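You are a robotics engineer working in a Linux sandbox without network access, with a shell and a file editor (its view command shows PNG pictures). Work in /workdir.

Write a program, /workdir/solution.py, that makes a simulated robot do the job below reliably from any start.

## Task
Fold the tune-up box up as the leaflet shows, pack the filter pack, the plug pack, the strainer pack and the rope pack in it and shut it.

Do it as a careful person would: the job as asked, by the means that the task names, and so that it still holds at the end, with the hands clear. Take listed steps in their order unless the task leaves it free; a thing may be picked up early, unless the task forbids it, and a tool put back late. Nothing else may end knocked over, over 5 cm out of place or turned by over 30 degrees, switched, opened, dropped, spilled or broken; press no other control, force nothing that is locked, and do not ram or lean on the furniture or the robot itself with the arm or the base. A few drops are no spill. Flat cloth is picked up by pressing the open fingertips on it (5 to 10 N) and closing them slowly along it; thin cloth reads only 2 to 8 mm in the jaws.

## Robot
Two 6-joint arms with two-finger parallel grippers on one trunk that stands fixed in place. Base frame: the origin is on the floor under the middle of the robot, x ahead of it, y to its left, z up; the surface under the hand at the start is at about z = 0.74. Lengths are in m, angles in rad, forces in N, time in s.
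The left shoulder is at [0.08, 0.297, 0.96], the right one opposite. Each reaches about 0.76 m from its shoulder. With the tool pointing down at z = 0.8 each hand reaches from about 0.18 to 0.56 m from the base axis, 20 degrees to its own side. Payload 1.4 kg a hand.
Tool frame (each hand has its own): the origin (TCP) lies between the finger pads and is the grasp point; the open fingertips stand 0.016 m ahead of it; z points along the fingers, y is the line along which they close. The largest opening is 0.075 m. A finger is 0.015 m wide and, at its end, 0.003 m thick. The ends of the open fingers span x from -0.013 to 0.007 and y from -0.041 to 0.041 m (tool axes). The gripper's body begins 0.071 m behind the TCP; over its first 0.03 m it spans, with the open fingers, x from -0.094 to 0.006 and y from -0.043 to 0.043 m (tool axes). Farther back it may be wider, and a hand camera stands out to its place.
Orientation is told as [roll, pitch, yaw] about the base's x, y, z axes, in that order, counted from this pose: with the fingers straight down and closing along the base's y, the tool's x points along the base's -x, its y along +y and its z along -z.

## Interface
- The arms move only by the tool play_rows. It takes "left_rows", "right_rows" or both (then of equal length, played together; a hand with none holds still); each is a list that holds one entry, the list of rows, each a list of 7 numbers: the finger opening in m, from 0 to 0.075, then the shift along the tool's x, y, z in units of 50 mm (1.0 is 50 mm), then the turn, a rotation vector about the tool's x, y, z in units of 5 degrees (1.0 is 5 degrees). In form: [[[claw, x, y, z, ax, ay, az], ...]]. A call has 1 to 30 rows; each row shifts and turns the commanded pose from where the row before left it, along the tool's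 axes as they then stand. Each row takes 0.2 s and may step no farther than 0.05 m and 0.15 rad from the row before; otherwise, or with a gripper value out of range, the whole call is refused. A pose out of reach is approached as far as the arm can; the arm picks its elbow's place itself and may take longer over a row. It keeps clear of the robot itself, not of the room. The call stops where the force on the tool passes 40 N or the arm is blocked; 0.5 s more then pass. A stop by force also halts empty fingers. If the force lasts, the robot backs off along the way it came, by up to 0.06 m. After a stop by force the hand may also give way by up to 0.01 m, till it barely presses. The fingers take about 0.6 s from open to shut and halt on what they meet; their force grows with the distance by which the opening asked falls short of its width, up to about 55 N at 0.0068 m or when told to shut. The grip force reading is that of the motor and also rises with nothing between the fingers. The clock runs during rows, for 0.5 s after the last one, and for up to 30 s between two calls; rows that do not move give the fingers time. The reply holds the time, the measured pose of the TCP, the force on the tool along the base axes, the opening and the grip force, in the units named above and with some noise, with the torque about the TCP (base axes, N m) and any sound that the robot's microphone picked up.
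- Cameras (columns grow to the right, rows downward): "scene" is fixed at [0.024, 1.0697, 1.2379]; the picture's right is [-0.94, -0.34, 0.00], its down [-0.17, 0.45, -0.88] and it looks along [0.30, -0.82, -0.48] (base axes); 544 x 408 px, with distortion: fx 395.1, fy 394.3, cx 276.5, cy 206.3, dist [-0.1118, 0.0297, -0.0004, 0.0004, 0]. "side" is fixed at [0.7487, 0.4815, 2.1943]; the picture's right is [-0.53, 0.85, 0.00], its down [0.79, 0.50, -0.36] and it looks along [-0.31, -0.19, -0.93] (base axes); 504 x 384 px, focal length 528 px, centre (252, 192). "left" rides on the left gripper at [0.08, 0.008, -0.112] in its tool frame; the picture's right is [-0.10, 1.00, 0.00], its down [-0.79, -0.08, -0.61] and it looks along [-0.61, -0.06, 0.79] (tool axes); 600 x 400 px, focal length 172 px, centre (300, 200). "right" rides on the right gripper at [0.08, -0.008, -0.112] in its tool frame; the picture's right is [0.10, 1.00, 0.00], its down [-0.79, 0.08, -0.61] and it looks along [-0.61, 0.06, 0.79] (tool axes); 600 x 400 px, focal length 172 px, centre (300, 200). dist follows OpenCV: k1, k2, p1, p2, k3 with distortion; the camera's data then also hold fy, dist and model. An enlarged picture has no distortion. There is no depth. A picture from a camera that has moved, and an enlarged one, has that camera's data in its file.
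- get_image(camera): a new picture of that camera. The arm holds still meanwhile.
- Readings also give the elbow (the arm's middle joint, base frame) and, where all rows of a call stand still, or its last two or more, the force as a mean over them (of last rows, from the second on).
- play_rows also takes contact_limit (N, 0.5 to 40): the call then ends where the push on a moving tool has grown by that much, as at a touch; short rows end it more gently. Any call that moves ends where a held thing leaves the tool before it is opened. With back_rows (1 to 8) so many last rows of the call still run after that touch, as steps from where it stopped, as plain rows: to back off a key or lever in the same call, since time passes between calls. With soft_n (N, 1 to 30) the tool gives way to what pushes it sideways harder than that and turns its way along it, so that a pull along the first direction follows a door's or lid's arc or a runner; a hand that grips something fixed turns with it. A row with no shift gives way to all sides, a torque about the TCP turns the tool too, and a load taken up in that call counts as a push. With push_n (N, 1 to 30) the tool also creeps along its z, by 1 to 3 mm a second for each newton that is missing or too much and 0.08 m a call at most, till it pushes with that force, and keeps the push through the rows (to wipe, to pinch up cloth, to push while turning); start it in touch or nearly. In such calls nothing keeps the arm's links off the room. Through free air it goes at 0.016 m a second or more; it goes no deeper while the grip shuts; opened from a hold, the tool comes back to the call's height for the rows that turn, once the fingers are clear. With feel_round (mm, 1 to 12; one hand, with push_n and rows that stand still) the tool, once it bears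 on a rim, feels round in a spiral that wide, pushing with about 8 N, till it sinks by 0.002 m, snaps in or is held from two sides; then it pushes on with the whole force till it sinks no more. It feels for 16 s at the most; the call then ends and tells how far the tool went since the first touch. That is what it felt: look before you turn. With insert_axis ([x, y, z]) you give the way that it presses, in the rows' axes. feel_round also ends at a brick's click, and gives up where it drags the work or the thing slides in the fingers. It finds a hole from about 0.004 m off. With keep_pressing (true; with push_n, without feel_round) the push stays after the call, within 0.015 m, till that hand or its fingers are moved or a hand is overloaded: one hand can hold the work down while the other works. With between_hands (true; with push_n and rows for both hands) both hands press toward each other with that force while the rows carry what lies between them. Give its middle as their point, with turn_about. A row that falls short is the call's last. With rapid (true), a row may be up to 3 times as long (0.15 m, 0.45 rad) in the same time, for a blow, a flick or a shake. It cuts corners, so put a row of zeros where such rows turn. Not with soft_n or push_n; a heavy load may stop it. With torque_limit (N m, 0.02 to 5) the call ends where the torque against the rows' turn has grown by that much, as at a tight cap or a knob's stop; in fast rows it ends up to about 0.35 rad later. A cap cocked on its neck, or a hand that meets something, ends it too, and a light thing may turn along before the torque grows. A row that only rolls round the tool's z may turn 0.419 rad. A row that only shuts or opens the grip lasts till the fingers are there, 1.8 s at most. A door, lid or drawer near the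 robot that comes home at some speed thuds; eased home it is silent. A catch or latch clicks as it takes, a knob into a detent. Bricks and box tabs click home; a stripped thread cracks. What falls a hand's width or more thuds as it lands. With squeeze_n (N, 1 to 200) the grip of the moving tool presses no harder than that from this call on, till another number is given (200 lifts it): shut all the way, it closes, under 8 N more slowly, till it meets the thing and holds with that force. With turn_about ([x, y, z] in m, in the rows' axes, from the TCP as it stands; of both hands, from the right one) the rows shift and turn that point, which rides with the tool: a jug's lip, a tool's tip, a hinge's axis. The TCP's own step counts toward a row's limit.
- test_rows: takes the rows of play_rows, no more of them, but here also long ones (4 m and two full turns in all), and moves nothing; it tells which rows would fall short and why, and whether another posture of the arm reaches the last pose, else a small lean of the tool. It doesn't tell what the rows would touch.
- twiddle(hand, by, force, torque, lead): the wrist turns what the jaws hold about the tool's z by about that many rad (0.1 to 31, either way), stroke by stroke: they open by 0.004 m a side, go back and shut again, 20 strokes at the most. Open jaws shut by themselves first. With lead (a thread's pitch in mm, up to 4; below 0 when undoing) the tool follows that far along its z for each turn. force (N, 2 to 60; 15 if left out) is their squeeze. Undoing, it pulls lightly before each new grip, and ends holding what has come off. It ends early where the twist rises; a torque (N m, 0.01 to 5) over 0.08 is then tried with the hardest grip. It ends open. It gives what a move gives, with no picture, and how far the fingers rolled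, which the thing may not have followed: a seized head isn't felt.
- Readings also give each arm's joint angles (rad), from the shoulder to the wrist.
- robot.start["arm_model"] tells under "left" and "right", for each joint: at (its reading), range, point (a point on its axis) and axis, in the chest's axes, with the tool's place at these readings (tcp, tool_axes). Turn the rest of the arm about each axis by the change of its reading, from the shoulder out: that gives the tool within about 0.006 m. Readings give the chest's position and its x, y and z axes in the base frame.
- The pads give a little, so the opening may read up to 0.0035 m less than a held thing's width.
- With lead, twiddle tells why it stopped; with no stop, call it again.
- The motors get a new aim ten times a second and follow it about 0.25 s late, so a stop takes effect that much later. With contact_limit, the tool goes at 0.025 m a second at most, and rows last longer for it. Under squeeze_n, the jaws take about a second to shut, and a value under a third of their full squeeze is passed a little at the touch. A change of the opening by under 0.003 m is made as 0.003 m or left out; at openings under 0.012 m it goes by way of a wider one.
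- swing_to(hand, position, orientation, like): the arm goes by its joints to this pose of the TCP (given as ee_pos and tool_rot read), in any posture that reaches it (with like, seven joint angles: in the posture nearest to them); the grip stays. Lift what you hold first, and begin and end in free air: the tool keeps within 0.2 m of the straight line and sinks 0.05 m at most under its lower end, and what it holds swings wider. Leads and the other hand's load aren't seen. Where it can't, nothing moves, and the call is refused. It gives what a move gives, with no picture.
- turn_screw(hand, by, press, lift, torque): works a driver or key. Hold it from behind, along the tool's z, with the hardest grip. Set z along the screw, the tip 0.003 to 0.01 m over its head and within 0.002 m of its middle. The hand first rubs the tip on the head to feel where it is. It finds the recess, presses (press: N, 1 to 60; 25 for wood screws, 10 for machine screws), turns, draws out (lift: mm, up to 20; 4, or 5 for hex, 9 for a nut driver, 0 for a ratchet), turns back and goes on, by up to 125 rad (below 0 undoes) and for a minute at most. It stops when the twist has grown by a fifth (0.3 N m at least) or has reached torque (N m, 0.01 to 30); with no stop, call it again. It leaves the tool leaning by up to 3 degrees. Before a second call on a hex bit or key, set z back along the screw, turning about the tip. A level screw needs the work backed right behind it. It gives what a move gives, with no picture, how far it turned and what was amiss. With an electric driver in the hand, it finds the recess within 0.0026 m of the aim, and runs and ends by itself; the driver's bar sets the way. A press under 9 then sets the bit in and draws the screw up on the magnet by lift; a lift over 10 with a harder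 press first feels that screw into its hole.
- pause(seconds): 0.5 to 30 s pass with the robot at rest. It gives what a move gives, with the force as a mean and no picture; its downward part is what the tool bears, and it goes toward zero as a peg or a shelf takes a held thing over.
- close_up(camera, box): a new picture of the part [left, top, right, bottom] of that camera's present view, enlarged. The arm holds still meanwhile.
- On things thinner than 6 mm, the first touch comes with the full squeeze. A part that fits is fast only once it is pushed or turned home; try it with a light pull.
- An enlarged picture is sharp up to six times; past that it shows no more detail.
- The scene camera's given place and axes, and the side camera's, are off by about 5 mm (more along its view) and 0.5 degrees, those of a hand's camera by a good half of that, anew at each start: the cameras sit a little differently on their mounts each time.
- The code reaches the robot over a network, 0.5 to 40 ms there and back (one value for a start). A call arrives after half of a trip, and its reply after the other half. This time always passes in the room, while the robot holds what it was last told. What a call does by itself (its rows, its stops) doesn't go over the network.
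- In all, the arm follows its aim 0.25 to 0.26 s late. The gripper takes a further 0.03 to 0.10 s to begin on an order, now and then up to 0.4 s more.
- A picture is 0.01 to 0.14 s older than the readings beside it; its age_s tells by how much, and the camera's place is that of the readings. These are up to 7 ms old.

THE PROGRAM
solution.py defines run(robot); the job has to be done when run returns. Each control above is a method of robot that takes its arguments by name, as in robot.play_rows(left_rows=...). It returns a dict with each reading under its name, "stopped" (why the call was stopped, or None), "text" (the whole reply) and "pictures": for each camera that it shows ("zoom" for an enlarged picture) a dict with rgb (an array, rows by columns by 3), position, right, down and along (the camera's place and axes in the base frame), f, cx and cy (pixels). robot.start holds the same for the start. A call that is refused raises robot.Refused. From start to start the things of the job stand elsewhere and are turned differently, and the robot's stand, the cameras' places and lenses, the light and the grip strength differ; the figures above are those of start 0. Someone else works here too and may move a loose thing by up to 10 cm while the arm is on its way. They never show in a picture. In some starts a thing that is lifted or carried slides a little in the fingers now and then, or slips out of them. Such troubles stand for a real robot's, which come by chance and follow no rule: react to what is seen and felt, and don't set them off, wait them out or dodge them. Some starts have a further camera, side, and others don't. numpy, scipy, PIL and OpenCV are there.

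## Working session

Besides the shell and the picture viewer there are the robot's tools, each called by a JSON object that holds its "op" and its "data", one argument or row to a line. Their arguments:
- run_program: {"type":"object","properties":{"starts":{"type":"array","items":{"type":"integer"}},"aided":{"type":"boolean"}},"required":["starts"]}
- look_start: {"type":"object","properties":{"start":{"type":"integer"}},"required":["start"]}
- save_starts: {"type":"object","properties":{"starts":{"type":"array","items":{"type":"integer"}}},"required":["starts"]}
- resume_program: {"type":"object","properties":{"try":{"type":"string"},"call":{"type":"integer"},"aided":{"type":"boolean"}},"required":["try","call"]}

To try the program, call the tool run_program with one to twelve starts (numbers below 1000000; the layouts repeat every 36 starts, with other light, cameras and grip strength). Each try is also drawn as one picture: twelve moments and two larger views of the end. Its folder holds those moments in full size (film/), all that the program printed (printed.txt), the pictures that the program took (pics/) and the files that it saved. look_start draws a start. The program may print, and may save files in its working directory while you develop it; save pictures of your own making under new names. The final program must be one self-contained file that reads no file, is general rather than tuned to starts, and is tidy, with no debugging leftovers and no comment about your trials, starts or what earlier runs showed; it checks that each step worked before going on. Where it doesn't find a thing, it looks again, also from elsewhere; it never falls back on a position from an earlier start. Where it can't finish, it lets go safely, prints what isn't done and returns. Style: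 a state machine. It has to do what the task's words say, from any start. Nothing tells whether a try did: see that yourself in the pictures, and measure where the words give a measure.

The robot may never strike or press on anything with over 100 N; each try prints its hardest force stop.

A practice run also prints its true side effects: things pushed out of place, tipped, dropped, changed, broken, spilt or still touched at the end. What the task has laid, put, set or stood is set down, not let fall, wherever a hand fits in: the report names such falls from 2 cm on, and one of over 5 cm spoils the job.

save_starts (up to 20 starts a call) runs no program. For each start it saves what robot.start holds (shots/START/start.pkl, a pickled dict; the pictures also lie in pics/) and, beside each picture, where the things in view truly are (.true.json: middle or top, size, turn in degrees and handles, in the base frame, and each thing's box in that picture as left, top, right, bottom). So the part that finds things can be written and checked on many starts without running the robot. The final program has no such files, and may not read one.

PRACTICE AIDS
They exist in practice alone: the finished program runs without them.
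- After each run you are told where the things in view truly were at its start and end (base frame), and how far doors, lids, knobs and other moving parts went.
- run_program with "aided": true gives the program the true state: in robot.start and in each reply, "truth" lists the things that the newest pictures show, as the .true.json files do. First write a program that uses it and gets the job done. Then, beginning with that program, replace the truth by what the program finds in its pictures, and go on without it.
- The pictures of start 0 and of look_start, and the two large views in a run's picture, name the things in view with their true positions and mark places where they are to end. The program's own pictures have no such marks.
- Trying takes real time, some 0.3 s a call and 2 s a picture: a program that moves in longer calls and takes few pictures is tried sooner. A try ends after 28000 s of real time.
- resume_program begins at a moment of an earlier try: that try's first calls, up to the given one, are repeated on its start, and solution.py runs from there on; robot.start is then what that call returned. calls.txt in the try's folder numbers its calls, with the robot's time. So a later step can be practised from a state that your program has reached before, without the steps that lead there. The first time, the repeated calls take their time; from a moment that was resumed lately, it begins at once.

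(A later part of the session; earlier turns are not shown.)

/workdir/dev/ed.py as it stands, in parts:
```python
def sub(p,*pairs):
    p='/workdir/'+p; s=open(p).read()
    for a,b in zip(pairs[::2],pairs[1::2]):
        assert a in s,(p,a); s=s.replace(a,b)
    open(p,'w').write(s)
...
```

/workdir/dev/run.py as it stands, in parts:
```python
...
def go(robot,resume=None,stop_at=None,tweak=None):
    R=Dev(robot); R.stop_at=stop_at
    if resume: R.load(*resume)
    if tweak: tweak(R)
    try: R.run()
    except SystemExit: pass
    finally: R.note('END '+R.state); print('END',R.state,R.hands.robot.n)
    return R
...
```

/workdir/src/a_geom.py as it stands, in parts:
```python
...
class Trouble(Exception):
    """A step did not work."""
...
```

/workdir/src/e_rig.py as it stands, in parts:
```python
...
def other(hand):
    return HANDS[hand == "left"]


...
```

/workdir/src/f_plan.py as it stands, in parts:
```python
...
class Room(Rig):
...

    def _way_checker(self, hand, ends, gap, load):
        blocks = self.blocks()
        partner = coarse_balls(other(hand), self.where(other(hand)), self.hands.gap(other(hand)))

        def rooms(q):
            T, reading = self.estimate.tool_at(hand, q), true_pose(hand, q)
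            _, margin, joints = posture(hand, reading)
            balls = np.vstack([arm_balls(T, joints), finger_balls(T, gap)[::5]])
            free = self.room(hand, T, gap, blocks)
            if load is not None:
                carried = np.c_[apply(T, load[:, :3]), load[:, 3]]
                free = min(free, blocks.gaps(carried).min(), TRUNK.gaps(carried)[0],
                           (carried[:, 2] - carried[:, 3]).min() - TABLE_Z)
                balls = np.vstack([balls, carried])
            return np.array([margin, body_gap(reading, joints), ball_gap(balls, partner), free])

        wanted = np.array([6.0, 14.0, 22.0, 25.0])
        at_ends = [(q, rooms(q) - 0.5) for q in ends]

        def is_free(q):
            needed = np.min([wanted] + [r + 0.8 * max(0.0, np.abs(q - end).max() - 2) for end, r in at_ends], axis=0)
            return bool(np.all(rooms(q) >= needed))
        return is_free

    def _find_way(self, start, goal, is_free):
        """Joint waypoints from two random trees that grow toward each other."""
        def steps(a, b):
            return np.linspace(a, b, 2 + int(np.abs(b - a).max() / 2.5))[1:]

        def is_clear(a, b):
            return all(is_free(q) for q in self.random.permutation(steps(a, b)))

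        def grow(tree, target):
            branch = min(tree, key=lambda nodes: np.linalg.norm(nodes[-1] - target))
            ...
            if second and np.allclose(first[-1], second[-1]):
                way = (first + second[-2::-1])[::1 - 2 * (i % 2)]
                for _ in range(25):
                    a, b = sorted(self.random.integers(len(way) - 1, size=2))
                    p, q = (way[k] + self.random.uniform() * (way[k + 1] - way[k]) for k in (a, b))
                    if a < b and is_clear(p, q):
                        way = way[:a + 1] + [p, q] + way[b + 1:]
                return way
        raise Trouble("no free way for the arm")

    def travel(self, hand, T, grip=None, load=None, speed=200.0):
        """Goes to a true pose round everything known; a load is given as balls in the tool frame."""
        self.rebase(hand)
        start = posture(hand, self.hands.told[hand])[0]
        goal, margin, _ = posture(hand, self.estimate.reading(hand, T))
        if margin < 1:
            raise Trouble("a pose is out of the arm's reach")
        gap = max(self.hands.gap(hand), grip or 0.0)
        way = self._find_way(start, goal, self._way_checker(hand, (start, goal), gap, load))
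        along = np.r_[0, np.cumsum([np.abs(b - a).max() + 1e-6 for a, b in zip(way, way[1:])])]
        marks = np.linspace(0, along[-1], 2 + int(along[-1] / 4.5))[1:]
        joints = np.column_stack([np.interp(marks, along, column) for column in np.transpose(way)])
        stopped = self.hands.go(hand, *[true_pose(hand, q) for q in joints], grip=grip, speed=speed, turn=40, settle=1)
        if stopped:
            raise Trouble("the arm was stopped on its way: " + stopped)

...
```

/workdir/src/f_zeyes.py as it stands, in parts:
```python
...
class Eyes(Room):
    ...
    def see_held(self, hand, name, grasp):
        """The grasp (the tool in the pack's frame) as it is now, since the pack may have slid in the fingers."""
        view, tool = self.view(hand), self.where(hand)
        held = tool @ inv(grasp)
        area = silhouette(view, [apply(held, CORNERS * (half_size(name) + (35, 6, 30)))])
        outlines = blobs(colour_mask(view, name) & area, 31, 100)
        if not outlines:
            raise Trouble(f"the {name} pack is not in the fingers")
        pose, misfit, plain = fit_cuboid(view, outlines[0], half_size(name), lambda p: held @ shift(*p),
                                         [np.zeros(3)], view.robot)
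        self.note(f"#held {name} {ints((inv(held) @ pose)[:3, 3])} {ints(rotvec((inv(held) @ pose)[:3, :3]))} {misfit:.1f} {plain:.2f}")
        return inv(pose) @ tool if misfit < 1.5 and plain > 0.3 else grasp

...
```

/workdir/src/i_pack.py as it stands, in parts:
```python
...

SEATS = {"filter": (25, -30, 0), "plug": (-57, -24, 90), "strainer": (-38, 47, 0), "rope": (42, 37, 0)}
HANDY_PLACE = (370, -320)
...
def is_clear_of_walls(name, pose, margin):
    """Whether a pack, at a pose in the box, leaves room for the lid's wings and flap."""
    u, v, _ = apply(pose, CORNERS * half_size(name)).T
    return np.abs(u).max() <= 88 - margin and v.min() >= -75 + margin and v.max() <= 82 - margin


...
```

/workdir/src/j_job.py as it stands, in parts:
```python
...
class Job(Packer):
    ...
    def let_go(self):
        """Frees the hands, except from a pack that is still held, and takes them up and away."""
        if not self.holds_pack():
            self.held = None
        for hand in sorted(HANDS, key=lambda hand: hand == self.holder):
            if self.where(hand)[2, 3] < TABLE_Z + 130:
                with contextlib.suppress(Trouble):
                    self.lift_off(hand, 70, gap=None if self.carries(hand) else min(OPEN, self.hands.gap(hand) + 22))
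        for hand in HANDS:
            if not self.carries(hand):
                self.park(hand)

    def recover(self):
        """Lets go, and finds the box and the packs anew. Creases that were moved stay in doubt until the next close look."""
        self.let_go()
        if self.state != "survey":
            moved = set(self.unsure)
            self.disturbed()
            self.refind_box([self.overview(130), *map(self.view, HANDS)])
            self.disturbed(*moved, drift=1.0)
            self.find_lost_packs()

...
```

View /workdir/view/a.png

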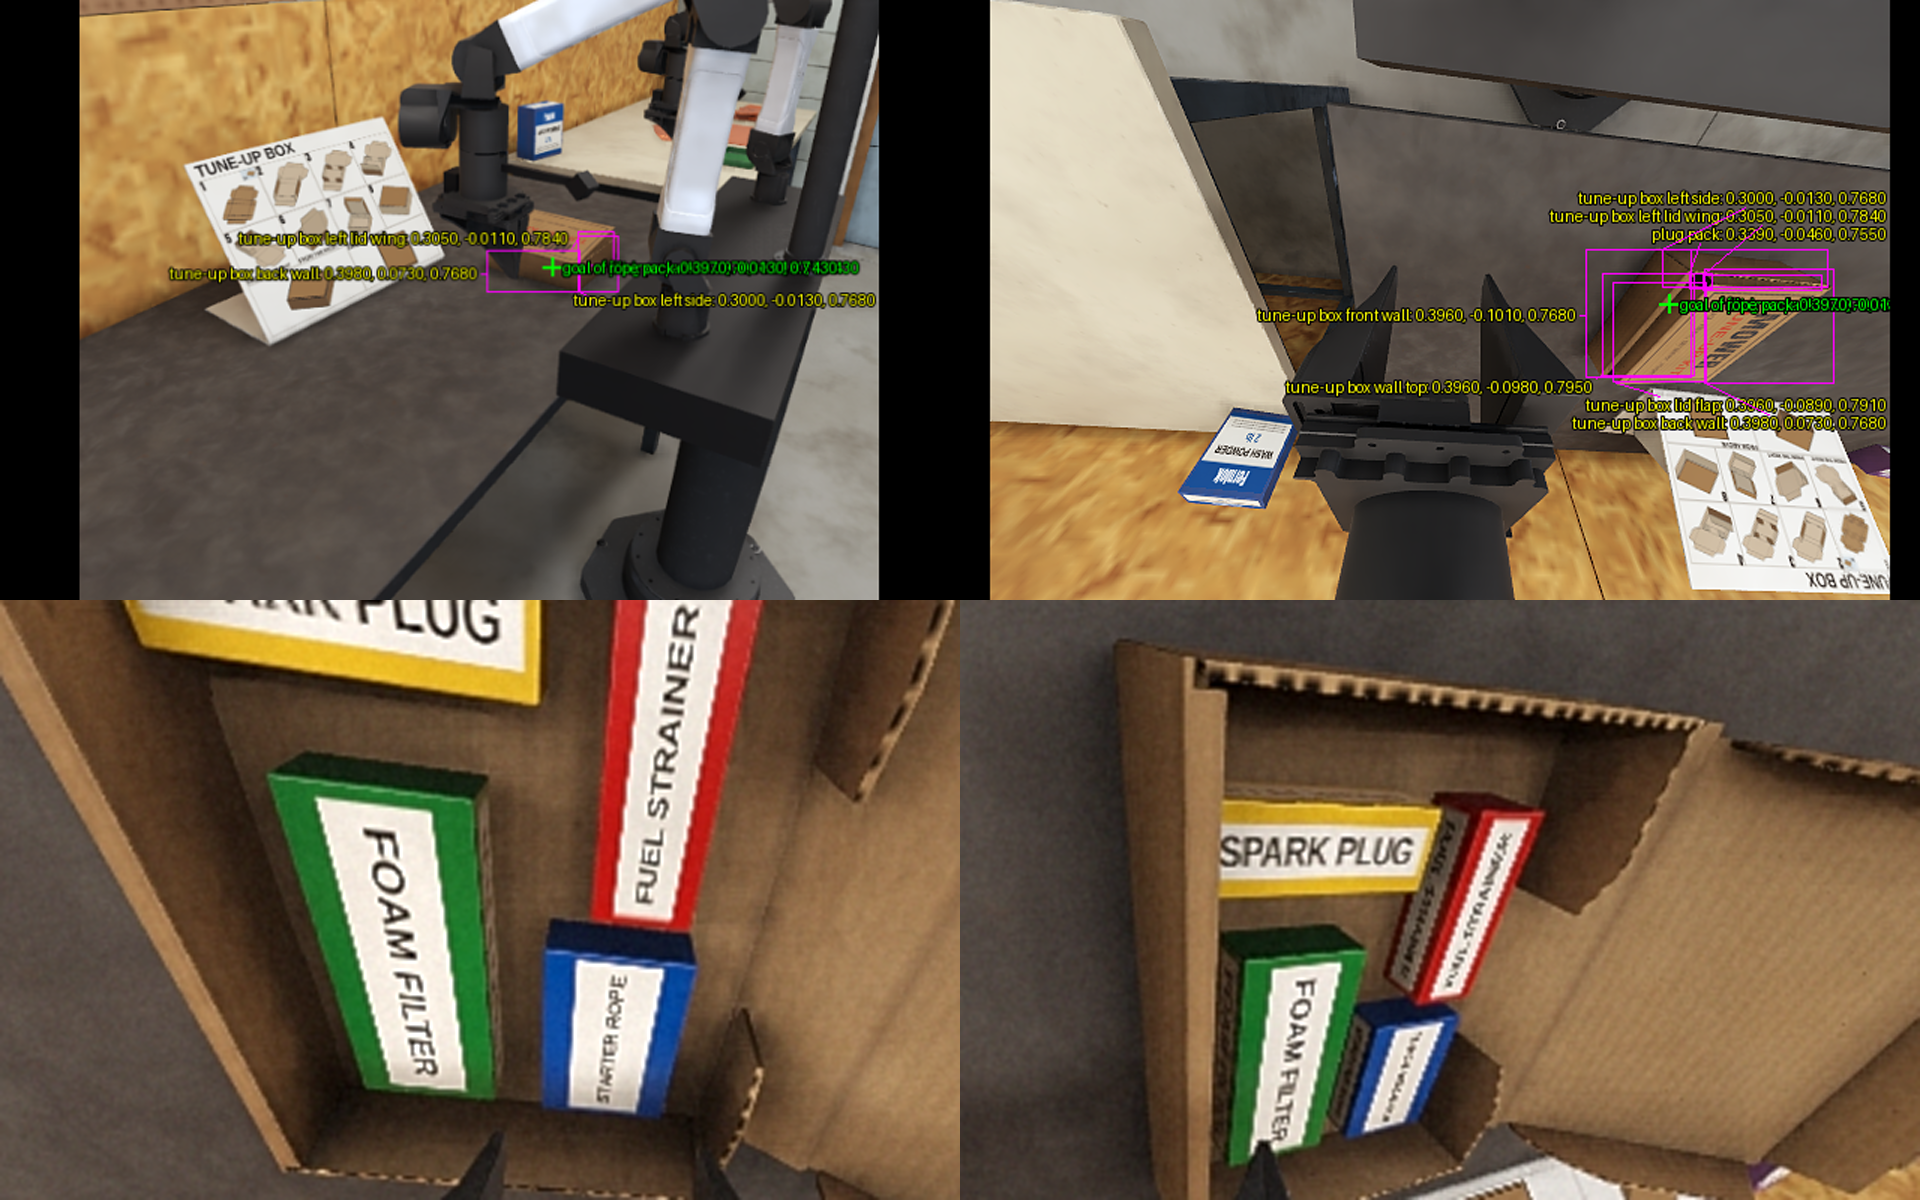

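```bash
cd /workdir; for f in $(grep -l "== check_lid" runs/*/log.txt | tail -22); do echo -n "$(dirname $f | cut -c6-) "; grep -A12 "== check_lid" $f | grep -E "   v[0-9]+ at" | tail -1 | cut -c1-130; done; f=$(grep -l "== check_lid" runs/*/log.txt | tail -1); grep -E "tuck|press [0-9]|home" $f | cut -c1-220; grep -h "plug off by" runs/12[0-8]*/log.txt | awk '{print $(NF-1)}' | tr '\n' ' '; cat dev/plan_all.py; cat dev/st.py
```

```text
112_start5 [977] 1668s    v212 at 427,-23,2 B=91/88 L=94/93 T=79/87 nW=85/93
112_start9 [970] 1579s    v186 at 373,-3,2 B=88/88 L=98/93 T=80/87 nW=87/94 fBE=83/90
118_start1 [902] 1514s    v175 at 369,-23,1 B=92/88 L=95/93 T=85/87
118_start10 [879] 1464s    v167 at 384,-27,0 R=79/88 I=99/91 B=90/88 L=96/94 T=80/86 nW=86/92
118_start11 [928] 1500s    v174 at 384,-30,2 B=92/88 L=95/93 T=84/87
118_start14 [992] 1652s    v196 at 443,-35,20 B=88/88 L=91/94 T=61/86
118_start28 [907] 1468s    v175 at 375,0,2 B=91/88 L=95/93 T=82/87
118_start35 [988] 1626s    v183 at 361,-4,-8 R=79/88 I=99/92 B=91/88 L=87/93 T=30/86
118_start6 [950] 1515s    v173 at 372,-23,2 B=89/88 L=89/94 T=84/86 nW=80/93
118_start7 [952] 1541s    v180 at 382,-28,0 B=89/88 L=98/93 T=82/87
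119_start12 [923] 1504s    v170 at 384,2,0 R=79/88 I=99/92 B=90/88 L=95/92 T=81/87
121_start38 [1008] 1625s    v186 at 382,-29,1 B=90/88 L=94/93 T=75/87 nW=85/94 ERR -8,-5,-1
121_start40 [974] 1543s    v186 at 379,-26,1 R=79/86 I=99/93 B=95/88 L=84/92 T=66/87
121_start51 [924] 1551s    v173 at 370,-6,-3 B=92/88 L=93/93 T=81/87 nW=85/92
121_start52 [951] 1538s    v190 at 367,-6,0 B=91/88 L=96/93 T=85/87
121_start53 [886] 1441s    v161 at 381,5,2 B=91/88 L=95/94 T=81/86 nW=86/92 ERR 8,3,1
121_start54 [1021] 1648s    v198 at 384,-30,1 B=90/88 L=96/93 T=82/86
121_start55 [945] 1512s    v181 at 386,-26,1 B=91/88 L=94/93 T=79/87
121_start56 [919] 1525s    v176 at 380,-29,1 B=92/88 L=93/92 T=82/87
121_start57 [873] 1465s    v168 at 383,-28,1 B=92/88 L=92/93 T=80/87 ERR -9,-4,-1
121_start59 [1002] 1632s    v210 at 382,-25,1 B=92/88 L=93/93 T=81/87 ERR 12,-5,1
122_start39 [993] 1589s    v194 at 373,26,2 B=91/88 L=95/94 T=84/86
[968] 1539s tuck 63 85 x=0,0,0 {L=68 T=69} | l -1,93,37 F=2,1,0 g=0.0/39N | r -2,-60,109 F=1,0,1 g=40.3/1N
[969] 1540s tuck 63 85 x=0,4,3 {B=88 T=71} | l -1,94,37 F=0,2,-1 g=0.0/39N | r -2,-57,112 F=-3,-3,1 g=40.3/1N
[970] 1541s tuck 63 85 x=-1,6,3 | l 0,94,37 F=-2,1,0 g=0.0/38N | r -1,-56,111 F=-2,-2,1 g=40.3/0N
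[971] 1543s tuck 64 102 x=-2,7,4 {B=86 L=74 T=86} | l 0,96,37 F=-2,2,-1 g=0.0/39N | r -1,-55,104 F=2,-2,1 g=35.5/1N
[972] 1544s tuck 64 102 x=-4,9,7 {T=88} | l 1,95,36 F=-2,4,1 g=0.0/39N | r 0,-53,109 F=-1,-4,-1 g=35.5/1N
[973] 1544s tuck 64 102 x=-6,9,7 {T=90} | l 0,94,36 F=3,5,0 g=0.0/39N | r 0,-52,108 F=-1,-5,1 g=35.5/1N
[974] 1546s tuck 66 113 x=-8,9,6 {T=105} | l 0,94,36 F=0,4,-2 g=0.0/39N | r 0,-52,102 F=0,-5,2 g=31.8/1N
[975] 1547s tuck 72 113 x=-8,9,6 {L=79 T=110} | l 0,94,36 F=1,4,-3 g=0.0/38N | r 0,-55,87 F=-1,-4,1 g=31.8/1N
[976] 1548s tuck 72 113 x=-9,8,7 | l 0,94,36 F=0,6,-3 g=0.0/39N | r 0,-55,87 F=-1,-4,3 g=31.8/1N
[977] 1549s tuck 77 110 x=-9,8,7 {L=83} <moved 2,1,1> | l 0,94,36 F=0,6,-2 g=0.0/39N | r 2,-58,75 F=-1,-3,2 g=31.8/1N
[978] 1550s tuck 77 110 x=-10,7,7 | l 0,94,37 F=0,4,-3 g=0.0/39N | r 1,-58,75 F=1,-4,0 g=31.8/1N
[979] 1551s tuck 77 110 x=-11,6,8 | l 0,93,37 F=0,4,-2 g=0.0/39N | r 1,-59,75 F=1,-3,0 g=31.8/1N
[980] 1553s press 78 {L=80 T=92} <moved -1,-5,0> | l 1,94,37 F=1,0,1 g=0.0/39N | r 0,-66,77 F=-3,-1,2 g=45.0/0N
[981] 1555s press 80 {L=83} | l 1,94,37 F=-1,0,1 g=0.0/39N | r 0,-72,79 F=-2,-1,0 g=52.0/0N
[982] 1556s press 86 {B=87 L=89 T=90} | l 1,94,37 F=0,0,1 g=0.0/39N | r -1,-74,67 F=-1,-2,1 g=52.0/0N
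[983] 1557s press 91 {L=93 T=87} | l 1,94,37 F=0,-1,2 g=0.0/39N | r -1,-76,56 F=0,0,1 g=52.0/0N
[984] 1563s home | r -1,-76,56 F=0,0,2 g=52.0/0N
5,-3 6,-5 6,-6 5,-6 -4,-6 -8,-7 -14,-10 -15,-9 3,-8 3,-7 -1,-11 -7,-12 -1,-6 1,0 2,6 3,8 0,-3 0,-8 4,5 1,-5 0,-4 1,8 5,3 -1,4 -4,-2 -3,1 -1,-2 0,1 -6,0 -6,-1 -5,-3 -7,-6 -6,-5 -6,3 13,7 6,1 6,-2 8,0 8,6 1,8 0,6 -2,4 0,7 -3,2 0,7 2,3 2,4 0,6 8,0 -1,0 -3,-4 1,-1 5,-5 6,-2 0,-5 -1,4 -4,-3 -12,-7 -17,-9 -14,-8 -9,3 -2,-3 -4,3 -14,1 -15,-4 25,-5 6,-5 5,-6 10,-6 12,-5 6,-10 11,0 6,5 1,-7 -5,-8 3,1 3,3 -1,4 0,2 -1,0 -1,1 -1,1 -1,1 0,1 0,1 0,1 """Kinematic dry run of the whole job on the saved layouts, with stubbed seeing."""
import sys; sys.path.insert(0,'/workdir/dev')
from run import *
from mock import Mock
import json,traceback
EDGE={0:186,1:196,2:282,3:248,4:188,5:340,6:192,7:188,8:242,9:248,10:188,11:180,12:190,13:288,14:244,15:232,16:240,17:182,18:234,19:286,20:292,21:288,22:236,23:192,24:188,25:286,26:182,27:190,28:206,29:340,30:240,31:292,32:242,33:290,34:242,35:242}
END={k:e for e,ks in {-445:(0,1,7,24,26,28,30),-495:(3,5,12,15,25,27,31,32,34),-545:(4,6,13,19,22,29,35),-595:(8,9,10,11,14,18,23,33),-645:(2,16,17,20,21)}.items() for k in ks}
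EST=pickle.load(open('/workdir/dev/start_est.pkl','rb'))
def truth(k):
    th={}
    for f in glob.glob(f'/workdir/shots/{k}/pics/*.true.json'): th.update({t['name']:t for t in json.load(open(f))['things']})
    return th
class Dry(Job):
    def __init__(s,k):
        m=Mock(k); super().__init__(m); s.th=truth(k); s.kk=k; s.out=[]
        s.hands.force=lambda h:np.array([0,0,.1]); s.bear_down=lambda h,T,*a,**k:s.go(h,T); s.level=lambda p:None
        s.look=lambda h:None; s.refind_box=lambda v:None; s.overview=lambda m=0:None; s.fit_box=lambda *a:True
        s.see_held=lambda h,n,g:g; s.lower=lambda h,T:(s.go(h,shift(0,0,20*bool(s.held))@T),bool(s.held))[1]; s.find_packs=lambda n:None
    def note(s,t,*h): pass
    def view(s,c,around=None): return None if s.state!='survey' or s.edges else s.prepare(c,s.hands.robot.start['pictures'][c])
    def survey(s):
        s.find_box=lambda:s.estimate.move_box(true_box(s.th)); s.find_box()
        s.estimate=copy.deepcopy(EST[s.kk]); s.find_leaflet(); s.estimate=Estimate(); s.find_box(); s.edges=[(X,EDGE[s.kk]),(Y,END[s.kk])]
        for n in PACK_SIZES:
            t=s.th[n+' pack']; s.put(n,planar(t['centre'][0]*1e3,t['centre'][1]*1e3,t['yaw'],t['centre'][2]*1e3))
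        Estimate.fit_fingertips=lambda *a:True
        [s.learn_arm(h) for h in HANDS]; s.learn_hands(); s.out.append('O%d'%len(list(s.outlooks()))); s.out.append(''.join(sorted(h[0] for h in s.learnt))); return 'make_room'
    def spot_packs(s,c,names,doubt=0): return []
    def take(s,name,hand,*a): s.hands.robot.width=PACK_SIZES[name][1]/1e3; super().take(name,hand,*a); s.out.append(hand[0]+':'+name[:2])
    def set_down(s,*g): n=s.held[1]; super().set_down(*g); s.out[-1]+=">box" if n in s.packed else '>'+ints(s.pose_of(n)[:2,3])
    def fetch(s,name,hand,*a): super().fetch(name,hand,*a); s.out.append(hand[0]+':fetch '+name[:2])
    def drag(s,g): super().drag(g); s.out.append('@'+ints([*g[:2,3],heading(g[:,0])]))
    def pull_in(s): super().pull_in(); s.out.append('PULL')
    def bend(s,p):
        s.park(other(p.hand)); s.travel(p.hand,p.pose(0,height=65),grip=p.gap); s.out.append(p.hand[0]+':'+SHORT[p.crease])
        a=s.angle(p.crease); s.assume({p.crease:12 if a<5 else {'ridge':16,'flap':60}.get(p.crease,45 if a<40 else 86)})
        if a>=5: s.out.pop()
    def push_ear(s,h,ear,R): super().push_ear(h,ear,R); s.assume({ear:85}); s.out.append(SHORT[ear])
    def lock_front(s): super().lock_front(); s.hands.heard_click=True; s.out.append('F')
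    def rock(s,*a): super().rock(*a); s.out.append('rock')
    def recover(s):
        s.out.append('TROUBLE('+s.why+')')
        if sum(o.startswith('TROUBLE') for o in s.out)>=2: raise SystemExit
        super().recover()
    def step(s):
        try: return super().step()
        except Trouble as e: s.why=s.state+': '+str(e); raise
def one(k):
    t=time.time(); R=Dry(k); import io
    with contextlib.redirect_stdout(io.StringIO()):
        try: R.run()
        except SystemExit: pass
        except Exception: R.out.append(traceback.format_exc()[-600:])
    if R.state!='done': pickle.dump({a:getattr(R,a) for a in ('estimate','things','packed','edges','state','held')},open(f'/tmp/dry{k}.pkl','wb'))
    return f"{k} {R.state} {time.time()-t:.0f}s "+' '.join(R.out)
if __name__=='__main__':
    import multiprocessing as mp
    ks=list(map(int,sys.argv[1:])) or range(36)
    with mp.Pool(2) as p:
        for l in p.imap(one,ks): print(l,flush=True)
import sys; sys.path.insert(0,'/workdir/dev')
from run import *
import gzip,pickle
class Rb:
    Refused=Exception
    def __init__(s): s.start=pickle.load(open('/workdir/shots/21/start.pkl','rb'))
def load(run,n):
    R=Job(Rb()); R.note=lambda *a:None
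    d=pickle.load(gzip.open(glob.glob(f'/workdir/runs/{run}*/s{n:04d}.pkl')[0],'rb')); R.hands.told,R.hands.grip=d.pop('hands'); d.pop('pics'); R.__dict__.update(d); return R
```

View /workdir/runs/129_start103/film.png

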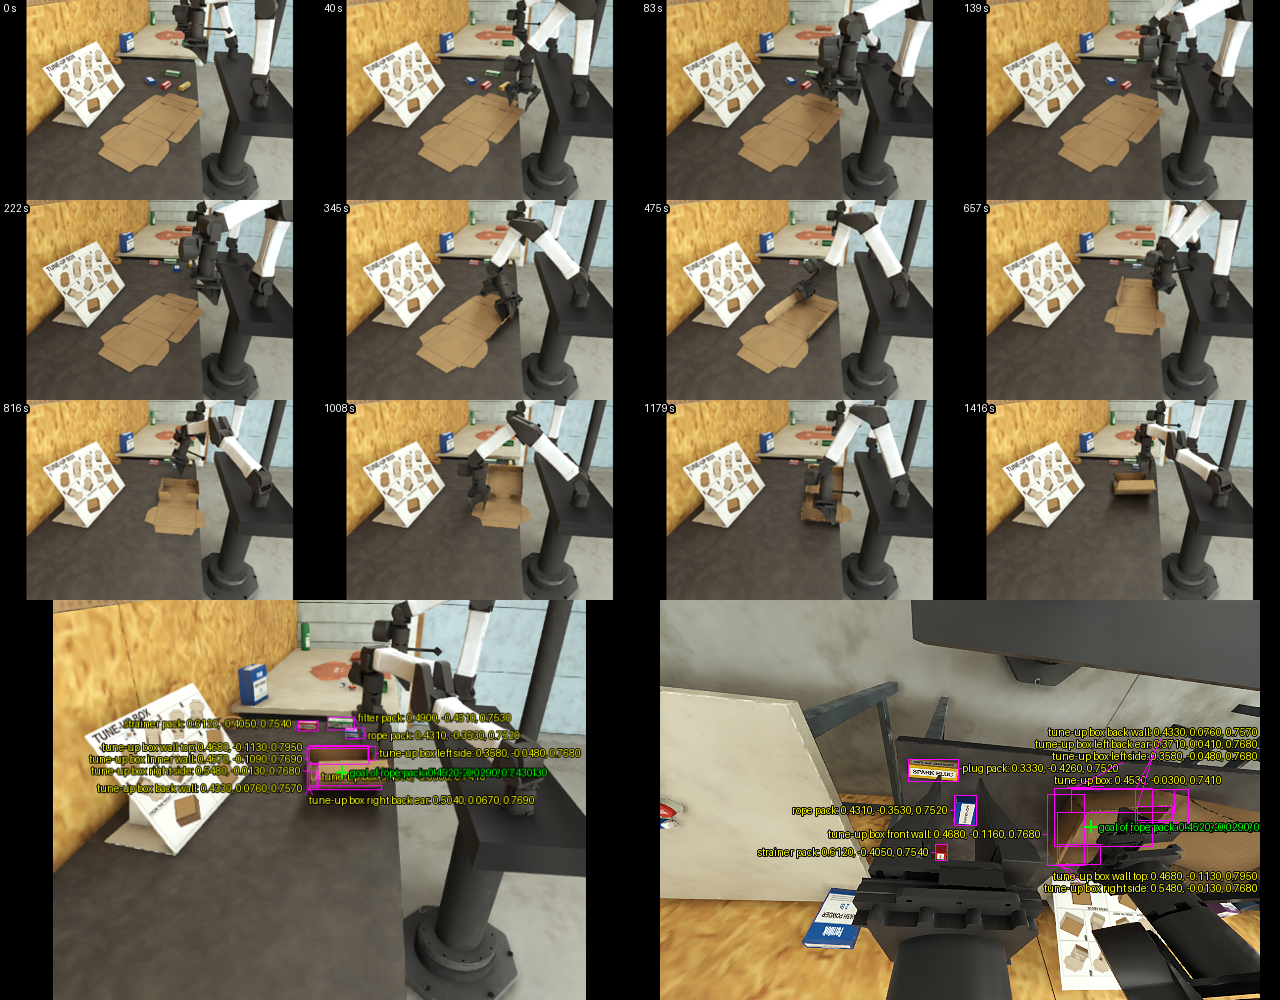

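```bash
cd /workdir; cat > /tmp/e1.py <<'E'
import sys; sys.path.insert(0,'/workdir/dev')
from ed import sub
sub('src/f_zeyes.py','''        if not outlines:
            raise Trouble(f"the {name} pack is not in the fingers")
''','''        if not outlines:
            return grasp
''')
sub('src/i_pack.py','SEATS = {"filter": (25, -30, 0), "plug": (-57, -24, 90), "strainer": (-38, 47, 0), "rope": (42, 37, 0)}',
 'SEATS = {"filter": (25, -28, 0), "plug": (-57, -16, 90), "strainer": (-36, 54, 0), "rope": (43, 38, 0)}',
 'v.min() >= -75 + margin','v.min() >= -70 + margin')
sub('src/f_plan.py','def _way_checker(self, hand, ends, gap, load):','def _way_checker(self, hand, ends, gap, load, care):',
'''        wanted = np.array([6.0, 14.0, 22.0, 25.0])
        at_ends = [(q, rooms(q) - 0.5) for q in ends]
''','''        wanted = np.array([2.0, 6.0, 10.0, 7.0]) + care * np.array([4.0, 8.0, 12.0, 18.0])
        at_ends = [(q, rooms(q) - 0.5) for q in ends]
''','r + 0.8 * max(0.0,','r + (0.1 + 0.7 * care) * max(0.0,',
'''        raise Trouble("no free way for the arm")

''','''        return None

''','''"""Joint waypoints from two random trees that grow toward each other."""''','''"""Joint waypoints from two random trees that grow toward each other; None if they don't meet."""''',
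'''        way = self._find_way(start, goal, self._way_checker(hand, (start, goal), gap, load))
''','''        ways = (self._find_way(start, goal, self._way_checker(hand, (start, goal), gap, load, care)) for care in (1, 0))
        way = next(filter(None, ways), None)
        if way is None:
            raise Trouble("no free way for the arm")
''')
sub('src/j_job.py','''        self.let_go()
        if self.state != "survey":
''','''        with contextlib.suppress(Trouble):
            self.let_go()
        if self.state != "survey":
''')
E
python3 /tmp/e1.py; cat > solution.py <<'E'
import sys; sys.path.insert(0,'/workdir/dev')
from run import *
def run(robot): go(robot,stop_at=lambda R:R.hands.robot.n>1400 or R.tries.get("get over the troubles",0)>6 or R.tries.get("lock the front wall",0)>2)
E
OMP_NUM_THREADS=1 timeout 200 python3 dev/plan_all.py 31 29
```

```text
31 done 48s O7 lr r:fi>370,-430 r:pl>510,-455 r:st>490,-380 r:fetch ro r:ro>610,-380 l:fS l:nS nBE @400,50,0 fBE nFE fFE l:R @380,0,0 F rock l:fW l:T @460,-25,10 l:nW rock @380,-25,0 r:fi>box r:pl>box r:st>box r:ro>box
29 done 63s O7 lr r:fi>410,-480 r:ro>530,-480 PULL l:fS l:nS nBE @420,50,0 fBE nFE fFE l:R @420,-25,-10 F rock @420,50,0 l:fW l:T @480,-25,10 l:nW rock @420,-25,0 r:fi>box r:pl>box r:fetch st r:st>box r:ro>box
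```

{"op": "run_program", "data": {
  "starts": [103,104,102,101],
  "aided": true
}}

```text
start 103: the program ran to its end; ended at 1769 s after 1083 calls; force stops 1, the hardest at 40 N; side effects: none; picture: runs/130_start103/film.png
truly, at the start (base frame, m): tune-up box middle [0.452, 0.263, 0.741], turned -25.0 degrees; filter pack middle [0.452, -0.213, 0.753], turned -14.0 degrees; tune-up box inside top [0.453, 0.264, 0.743], turned -25.0 degrees; plug pack middle [0.367, -0.031, 0.752], turned 57.0 degrees; strainer pack middle [0.477, -0.026, 0.754], turned -116.0 degrees; rope pack middle [0.581, -0.08, 0.752], turned -53.0 degrees; tune-up box left front ear middle [0.294, 0.212, 0.741], turned to -0.0 degrees (shut 90.0, open 0.0); tune-up box wall top middle [0.393, 0.133, 0.741], turned to -0.0 degrees (shut 90.0, open 0.0); tune-up box inner wall middle [0.38, 0.106, 0.741], turned to 0.0 degrees (shut 90.0, open 0.0); tune-up box front wall middle [0.405, 0.16, 0.741], turned to -0.0 degrees (shut 90.0, open 0.0); tune-up box left side middle [0.34, 0.314, 0.741], turned to 0.0 degrees (shut 90.0, open 0.0); tune-up box right front ear middle [0.517, 0.109, 0.741], turned to -0.0 degrees (shut 90.0, open 0.0); tune-up box left back ear middle [0.387, 0.416, 0.741], turned to 0.0 degrees (shut 90.0, open 0.0); tune-up box right side middle [0.564, 0.211, 0.741], turned to 0.0 degrees (shut 90.0, open 0.0); tune-up box back wall middle [0.499, 0.366, 0.741], turned to -0.0 degrees (shut 90.0, open 0.0); tune-up box right back ear middle [0.611, 0.314, 0.741], turned to 0.0 degrees (shut 90.0, open 0.0)
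truly, at the end (base frame, m): tune-up box middle [0.378, -0.027, 0.741], turned 0.0 degrees; filter pack middle [0.402, -0.053, 0.756], turned 0.0 degrees; tune-up box inside top [0.378, -0.025, 0.743], turned 0.0 degrees; plug pack middle [0.328, -0.05, 0.755], turned 90.0 degrees; strainer pack middle [0.351, 0.03, 0.757], turned -180.0 degrees; rope pack middle [0.434, 0.017, 0.755], turned 0.0 degrees; tune-up box lid flap middle [0.377, 0.241, 0.883], turned to 54.5 degrees (shut 90.0, open 0.0); tune-up box left lid wing middle [0.286, 0.163, 0.835], turned to 91.3 degrees (shut 90.0, open 0.0); tune-up box lid middle [0.377, 0.172, 0.816], turned to -0.8 degrees (shut 90.0, open 0.0); tune-up box right lid wing middle [0.468, 0.164, 0.835], turned to 93.6 degrees (shut 90.0, open 0.0); tune-up box left front ear middle [0.311, -0.11, 0.768], turned to 89.6 degrees (shut 90.0, open 0.0); tune-up box wall top middle [0.378, -0.11, 0.795], turned to 83.1 degrees (shut 90.0, open 0.0); tune-up box front wall middle [0.378, -0.113, 0.768], turned to 89.5 degrees (shut 90.0, open 0.0); tune-up box inner wall middle [0.378, -0.106, 0.769], turned to 96.1 degrees (shut 90.0, open 0.0); tune-up box left back ear middle [0.311, 0.058, 0.768], turned to 86.2 degrees (shut 90.0, open 0.0); tune-up box back wall middle [0.378, 0.082, 0.757], turned to 34.3 degrees (shut 90.0, open 0.0)
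truly, parts that move: tune-up box left front ear turns from 90 (shut) to 0 (open) degrees: -0 at the start, -5.7 to 138.5 on the way, 89.6 at the end; tune-up box wall top turns from 90 (shut) to 0 (open) degrees: -0 at the start, -0 to 83.3 on the way, 83.1 at the end; tune-up box inner wall turns from 90 (shut) to 0 (open) degrees: 0 at the start, -0.1 to 121.3 on the way, 96.1 at the end; tune-up box front wall turns from 90 (shut) to 0 (open) degrees: -0 at the start, -0.1 to 90.8 on the way, 89.5 at the end; tune-up box left side turns from 90 (shut) to 0 (open) degrees: 0 at the start, 0 to 138.4 on the way, 90.3 at the end; tune-up box right front ear turns from 90 (shut) to 0 (open) degrees: -0 at the start, -1.9 to 144.7 on the way, 89.6 at the end; tune-up box left back ear turns from 90 (shut) to 0 (open) degrees: 0 at the start, -5.9 to 141 on the way, 86.2 at the end; tune-up box right side turns from 90 (shut) to 0 (open) degrees: 0 at the start, 0 to 135.9 on the way, 88.8 at the end
make_room: the plug pack is not in the fingers
raise_sides: the near side did not bend
raise_sides: the arm was stopped: stopped in row 4 (left hand): the force on the tool passed its limit at 40 N (the readings are from after the stop); the commanded pose is now the measured one
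turn_ears: no room to turn the near back ear in
turn_ears: no room to turn the near back ear in
set_tray_down: no room to pack the rope pack
pack: no room to take the rope pack
END pack 1083

start 104: the program ran to its end; ended at 1568 s after 954 calls; force stops 0; side effects: none; picture: runs/130_start104/film.png
truly, at the start (base frame, m): tune-up box middle [0.472, 0.219, 0.741], turned 26.0 degrees; filter pack middle [0.395, -0.249, 0.753], turned -122.0 degrees; tune-up box inside top [0.471, 0.22, 0.743], turned 26.0 degrees; plug pack middle [0.695, -0.119, 0.752], turned -175.0 degrees; strainer pack middle [0.561, -0.057, 0.754], turned 178.0 degrees; rope pack middle [0.483, -0.14, 0.752], turned -154.0 degrees; tune-up box left side middle [0.361, 0.166, 0.741], turned to 0.0 degrees (shut 90.0, open 0.0); tune-up box left front ear middle [0.409, 0.064, 0.741], turned to -0.0 degrees (shut 90.0, open 0.0); tune-up box left back ear middle [0.312, 0.268, 0.741], turned to 0.0 degrees (shut 90.0, open 0.0); tune-up box front wall middle [0.521, 0.117, 0.741], turned to -0.0 degrees (shut 90.0, open 0.0); tune-up box wall top middle [0.534, 0.09, 0.741], turned to -0.0 degrees (shut 90.0, open 0.0); tune-up box left lid wing middle [0.273, 0.373, 0.741], turned to 0.0 degrees (shut 90.0, open 0.0); tune-up box inner wall middle [0.546, 0.063, 0.741], turned to -0.0 degrees (shut 90.0, open 0.0); tune-up box back wall middle [0.423, 0.321, 0.741], turned to -0.0 degrees (shut 90.0, open 0.0); tune-up box lid middle [0.377, 0.419, 0.741], turned to -0.0 degrees (shut 90.0, open 0.0)
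truly, at the end (base frame, m): tune-up box middle [0.396, -0.019, 0.741], turned 0.0 degrees; filter pack middle [0.42, -0.047, 0.756], turned 180.0 degrees; plug pack middle [0.343, -0.043, 0.755], turned -90.0 degrees; strainer pack middle [0.357, 0.03, 0.757], turned 180.0 degrees; rope pack middle [0.436, 0.019, 0.755], turned 180.0 degrees; tune-up box left front ear middle [0.328, -0.103, 0.768], turned to 89.6 degrees (shut 90.0, open 0.0); tune-up box wall top middle [0.396, -0.103, 0.795], turned to 87.6 degrees (shut 90.0, open 0.0); tune-up box front wall middle [0.396, -0.106, 0.768], turned to 89.5 degrees (shut 90.0, open 0.0); tune-up box left back ear middle [0.329, 0.064, 0.768], turned to 89.5 degrees (shut 90.0, open 0.0); tune-up box inner wall middle [0.396, -0.099, 0.769], turned to 91.6 degrees (shut 90.0, open 0.0); tune-up box lid flap middle [0.396, -0.095, 0.774], turned to 87.8 degrees (shut 90.0, open 0.0); tune-up box back wall middle [0.396, 0.068, 0.768], turned to 87.6 degrees (shut 90.0, open 0.0); tune-up box right front ear middle [0.463, -0.103, 0.768], turned to 89.6 degrees (shut 90.0, open 0.0); tune-up box left side middle [0.299, -0.019, 0.768], turned to 89.7 degrees (shut 90.0, open 0.0); tune-up box left lid wing middle [0.304, -0.016, 0.775], turned to 91.1 degrees (shut 90.0, open 0.0); tune-up box right back ear middle [0.464, 0.064, 0.768], turned to 89.5 degrees (shut 90.0, open 0.0)
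truly, parts that move: tune-up box left side turns from 90 (shut) to 0 (open) degrees: 0 at the start, 0 to 134.7 on the way, 89.7 at the end; tune-up box left front ear turns from 90 (shut) to 0 (open) degrees: -0 at the start, -0.6 to 134.3 on the way, 89.6 at the end; tune-up box left back ear turns from 90 (shut) to 0 (open) degrees: 0 at the start, -0.6 to 143.1 on the way, 89.5 at the end; tune-up box front wall turns from 90 (shut) to 0 (open) degrees: -0 at the start, -0.1 to 91 on the way, 89.5 at the end; tune-up box wall top turns from 90 (shut) to 0 (open) degrees: -0 at the start, -0.1 to 88.8 on the way, 87.6 at the end; tune-up box left lid wing turns from 90 (shut) to 0 (open) degrees: 0 at the start, 0 to 154.4 on the way, 91.1 at the end; tune-up box inner wall turns from 90 (shut) to 0 (open) degrees: -0 at the start, -0.1 to 121.1 on the way, 91.6 at the end; tune-up box back wall turns from 90 (shut) to 0 (open) degrees: -0 at the start, -0.1 to 90.5 on the way, 87.6 at the end
fold_lid_edges: a pose is out of the arm's reach
The box is folded, packed and shut.
END done 954

start 102: the program ran to its end; ended at 1789 s after 1102 calls; force stops 3, the hardest at 48 N; side effects: none; picture: runs/130_start102/film.png
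truly, at the start (base frame, m): tune-up box middle [0.412, 0.357, 0.741], turned -12.0 degrees; filter pack middle [0.291, -0.113, 0.753], turned 83.0 degrees; tune-up box inside top [0.412, 0.358, 0.743], turned -12.0 degrees; plug pack middle [0.414, -0.114, 0.752], turned 102.0 degrees; strainer pack middle [0.358, 0.054, 0.754], turned 26.0 degrees; rope pack middle [0.503, 0.046, 0.752], turned -143.0 degrees; tune-up box left front ear middle [0.268, 0.272, 0.741], turned to -0.0 degrees (shut 90.0, open 0.0); tune-up box left side middle [0.292, 0.383, 0.741], turned to 0.0 degrees (shut 90.0, open 0.0); tune-up box front wall middle [0.388, 0.246, 0.741], turned to -0.0 degrees (shut 90.0, open 0.0); tune-up box wall top middle [0.382, 0.217, 0.741], turned to -0.0 degrees (shut 90.0, open 0.0); tune-up box inner wall middle [0.376, 0.188, 0.741], turned to -0.0 degrees (shut 90.0, open 0.0); tune-up box left back ear middle [0.316, 0.492, 0.741], turned to 0.0 degrees (shut 90.0, open 0.0); tune-up box right front ear middle [0.508, 0.221, 0.741], turned to -0.0 degrees (shut 90.0, open 0.0); tune-up box back wall middle [0.436, 0.467, 0.741], turned to -0.0 degrees (shut 90.0, open 0.0); tune-up box right side middle [0.532, 0.331, 0.741], turned to 0.0 degrees (shut 90.0, open 0.0); tune-up box right back ear middle [0.556, 0.441, 0.741], turned to 0.0 degrees (shut 90.0, open 0.0)
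truly, at the end (base frame, m): tune-up box middle [0.381, -0.065, 0.741], turned -3.0 degrees; filter pack middle [0.402, -0.092, 0.756], turned -4.0 degrees; tune-up box inside top [0.381, -0.063, 0.743], turned -3.0 degrees; plug pack middle [0.323, -0.076, 0.755], turned -94.0 degrees; strainer pack middle [0.349, -0.006, 0.757], turned -4.0 degrees; rope pack middle [0.426, -0.028, 0.755], turned 176.0 degrees; tune-up box left front ear middle [0.309, -0.144, 0.768], turned to 89.6 degrees (shut 90.0, open 0.0); tune-up box lid flap middle [0.377, -0.138, 0.816], turned to 90.0 degrees (shut 90.0, open 0.0); tune-up box wall top middle [0.376, -0.148, 0.794], turned to 91.3 degrees (shut 90.0, open 0.0); tune-up box front wall middle [0.376, -0.152, 0.768], turned to 89.4 degrees (shut 90.0, open 0.0); tune-up box inner wall middle [0.377, -0.145, 0.768], turned to 88.0 degrees (shut 90.0, open 0.0); tune-up box right front ear middle [0.444, -0.152, 0.768], turned to 89.6 degrees (shut 90.0, open 0.0); tune-up box left lid wing middle [0.289, -0.057, 0.797], turned to 89.2 degrees (shut 90.0, open 0.0); tune-up box left side middle [0.284, -0.06, 0.768], turned to 89.3 degrees (shut 90.0, open 0.0); tune-up box lid middle [0.382, -0.054, 0.816], turned to 78.5 degrees (shut 90.0, open 0.0); tune-up box left back ear middle [0.318, 0.022, 0.768], turned to 89.4 degrees (shut 90.0, open 0.0)
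truly, parts that move: tune-up box left front ear turns from 90 (shut) to 0 (open) degrees: -0 at the start, -0.3 to 139.2 on the way, 89.6 at the end; tune-up box left side turns from 90 (shut) to 0 (open) degrees: 0 at the start, 0 to 134.5 on the way, 89.3 at the end; tune-up box front wall turns from 90 (shut) to 0 (open) degrees: -0 at the start, -0.1 to 92.8 on the way, 89.4 at the end; tune-up box wall top turns from 90 (shut) to 0 (open) degrees: -0 at the start, -0 to 91.3 on the way, 91.3 at the end; tune-up box inner wall turns from 90 (shut) to 0 (open) degrees: -0 at the start, -0.1 to 123.6 on the way, 88 at the end; tune-up box left back ear turns from 90 (shut) to 0 (open) degrees: 0 at the start, -0.3 to 141.4 on the way, 89.4 at the end; tune-up box right front ear turns from 90 (shut) to 0 (open) degrees: -0 at the start, -7.5 to 134.3 on the way, 89.6 at the end; tune-up box back wall turns from 90 (shut) to 0 (open) degrees: -0 at the start, -1.1 to 90.5 on the way, 86.2 at the end
make_room: the filter pack is not in the fingers
shut_lid: the arm was stopped: stopped in row 3 (right hand): the force on the tool passed its limit at 48 N (the readings are from after the stop); the commanded pose is now the measured one
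shut_lid: the arm was stopped: stopped in row 3 (right hand): the force on the tool passed its limit at 46 N (the readings are from after the stop); the commanded pose is now the measured one
shut_lid: the arm was stopped: stopped in row 3 (right hand): the force on the tool passed its limit at 48 N (the readings are from after the stop); the commanded pose is now the measured one
Not done: stopped at 'shut lid' (can't shut the lid).
END shut_lid 1102

start 101: the program ran to its end; ended at 1593 s after 945 calls; force stops 0; side effects: none; picture: runs/130_start101/film.png
truly, at the start (base frame, m): tune-up box middle [0.499, 0.169, 0.741], turned 12.0 degrees; filter pack middle [0.417, -0.308, 0.753], turned -27.0 degrees; tune-up box inside top [0.498, 0.171, 0.743], turned 12.0 degrees; plug pack middle [0.691, -0.25, 0.752], turned 6.0 degrees; strainer pack middle [0.632, -0.181, 0.754], turned -81.0 degrees; rope pack middle [0.522, -0.125, 0.752], turned 20.0 degrees; tune-up box left front ear middle [0.402, 0.034, 0.741], turned to -0.0 degrees (shut 90.0, open 0.0); tune-up box left side middle [0.378, 0.144, 0.741], turned to 0.0 degrees (shut 90.0, open 0.0); tune-up box left back ear middle [0.355, 0.254, 0.741], turned to 0.0 degrees (shut 90.0, open 0.0); tune-up box front wall middle [0.522, 0.059, 0.741], turned to -0.0 degrees (shut 90.0, open 0.0); tune-up box wall top middle [0.529, 0.029, 0.741], turned to -0.0 degrees (shut 90.0, open 0.0); tune-up box inner wall middle [0.535, 0.001, 0.741], turned to -0.0 degrees (shut 90.0, open 0.0); tune-up box back wall middle [0.475, 0.28, 0.741], turned to -0.0 degrees (shut 90.0, open 0.0); tune-up box left lid wing middle [0.341, 0.365, 0.741], turned to 0.0 degrees (shut 90.0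, open 0.0); tune-up box lid middle [0.452, 0.386, 0.741], turned to 0.0 degrees (shut 90.0, open 0.0)
truly, at the end (base frame, m): tune-up box middle [0.374, -0.027, 0.741], turned 0.0 degrees; filter pack middle [0.402, -0.057, 0.756], turned -1.0 degrees; plug pack middle [0.323, -0.041, 0.755], turned 91.0 degrees; strainer pack middle [0.341, 0.027, 0.758], turned 0.0 degrees; rope pack middle [0.413, 0.007, 0.755], turned 0.0 degrees; tune-up box left front ear middle [0.307, -0.11, 0.768], turned to 89.6 degrees (shut 90.0, open 0.0); tune-up box wall top middle [0.374, -0.11, 0.795], turned to 87.5 degrees (shut 90.0, open 0.0); tune-up box front wall middle [0.374, -0.114, 0.768], turned to 89.5 degrees (shut 90.0, open 0.0); tune-up box inner wall middle [0.374, -0.106, 0.769], turned to 91.7 degrees (shut 90.0, open 0.0); tune-up box lid flap middle [0.374, -0.102, 0.773], turned to 87.4 degrees (shut 90.0, open 0.0); tune-up box left back ear middle [0.306, 0.056, 0.768], turned to 89.5 degrees (shut 90.0, open 0.0); tune-up box right front ear middle [0.442, -0.11, 0.768], turned to 89.6 degrees (shut 90.0, open 0.0); tune-up box back wall middle [0.373, 0.061, 0.768], turned to 87.6 degrees (shut 90.0, open 0.0); tune-up box left side middle [0.277, -0.027, 0.768], turned to 89.7 degrees (shut 90.0, open 0.0); tune-up box left lid wing middle [0.281, -0.023, 0.774], turned to 88.0 degrees (shut 90.0, open 0.0); tune-up box right back ear middle [0.441, 0.057, 0.768], turned to 89.5 degrees (shut 90.0, open 0.0)
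truly, parts that move: tune-up box left front ear turns from 90 (shut) to 0 (open) degrees: -0 at the start, -0.6 to 141.1 on the way, 89.6 at the end; tune-up box left side turns from 90 (shut) to 0 (open) degrees: 0 at the start, 0 to 134.5 on the way, 89.7 at the end; tune-up box left back ear turns from 90 (shut) to 0 (open) degrees: 0 at the start, -0.6 to 141.3 on the way, 89.5 at the end; tune-up box front wall turns from 90 (shut) to 0 (open) degrees: -0 at the start, -0.1 to 91.4 on the way, 89.5 at the end; tune-up box wall top turns from 90 (shut) to 0 (open) degrees: -0 at the start, -0 to 88.6 on the way, 87.5 at the end; tune-up box inner wall turns from 90 (shut) to 0 (open) degrees: -0 at the start, -0.2 to 120.6 on the way, 91.7 at the end; tune-up box back wall turns from 90 (shut) to 0 (open) degrees: -0 at the start, -0.1 to 90.5 on the way, 87.6 at the end; tune-up box left lid wing turns from 90 (shut) to 0 (open) degrees: 0 at the start, 0 to 145.6 on the way, 88 at the end
raise_sides: a pose is out of the arm's reach
The box is folded, packed and shut.
END done 945
```

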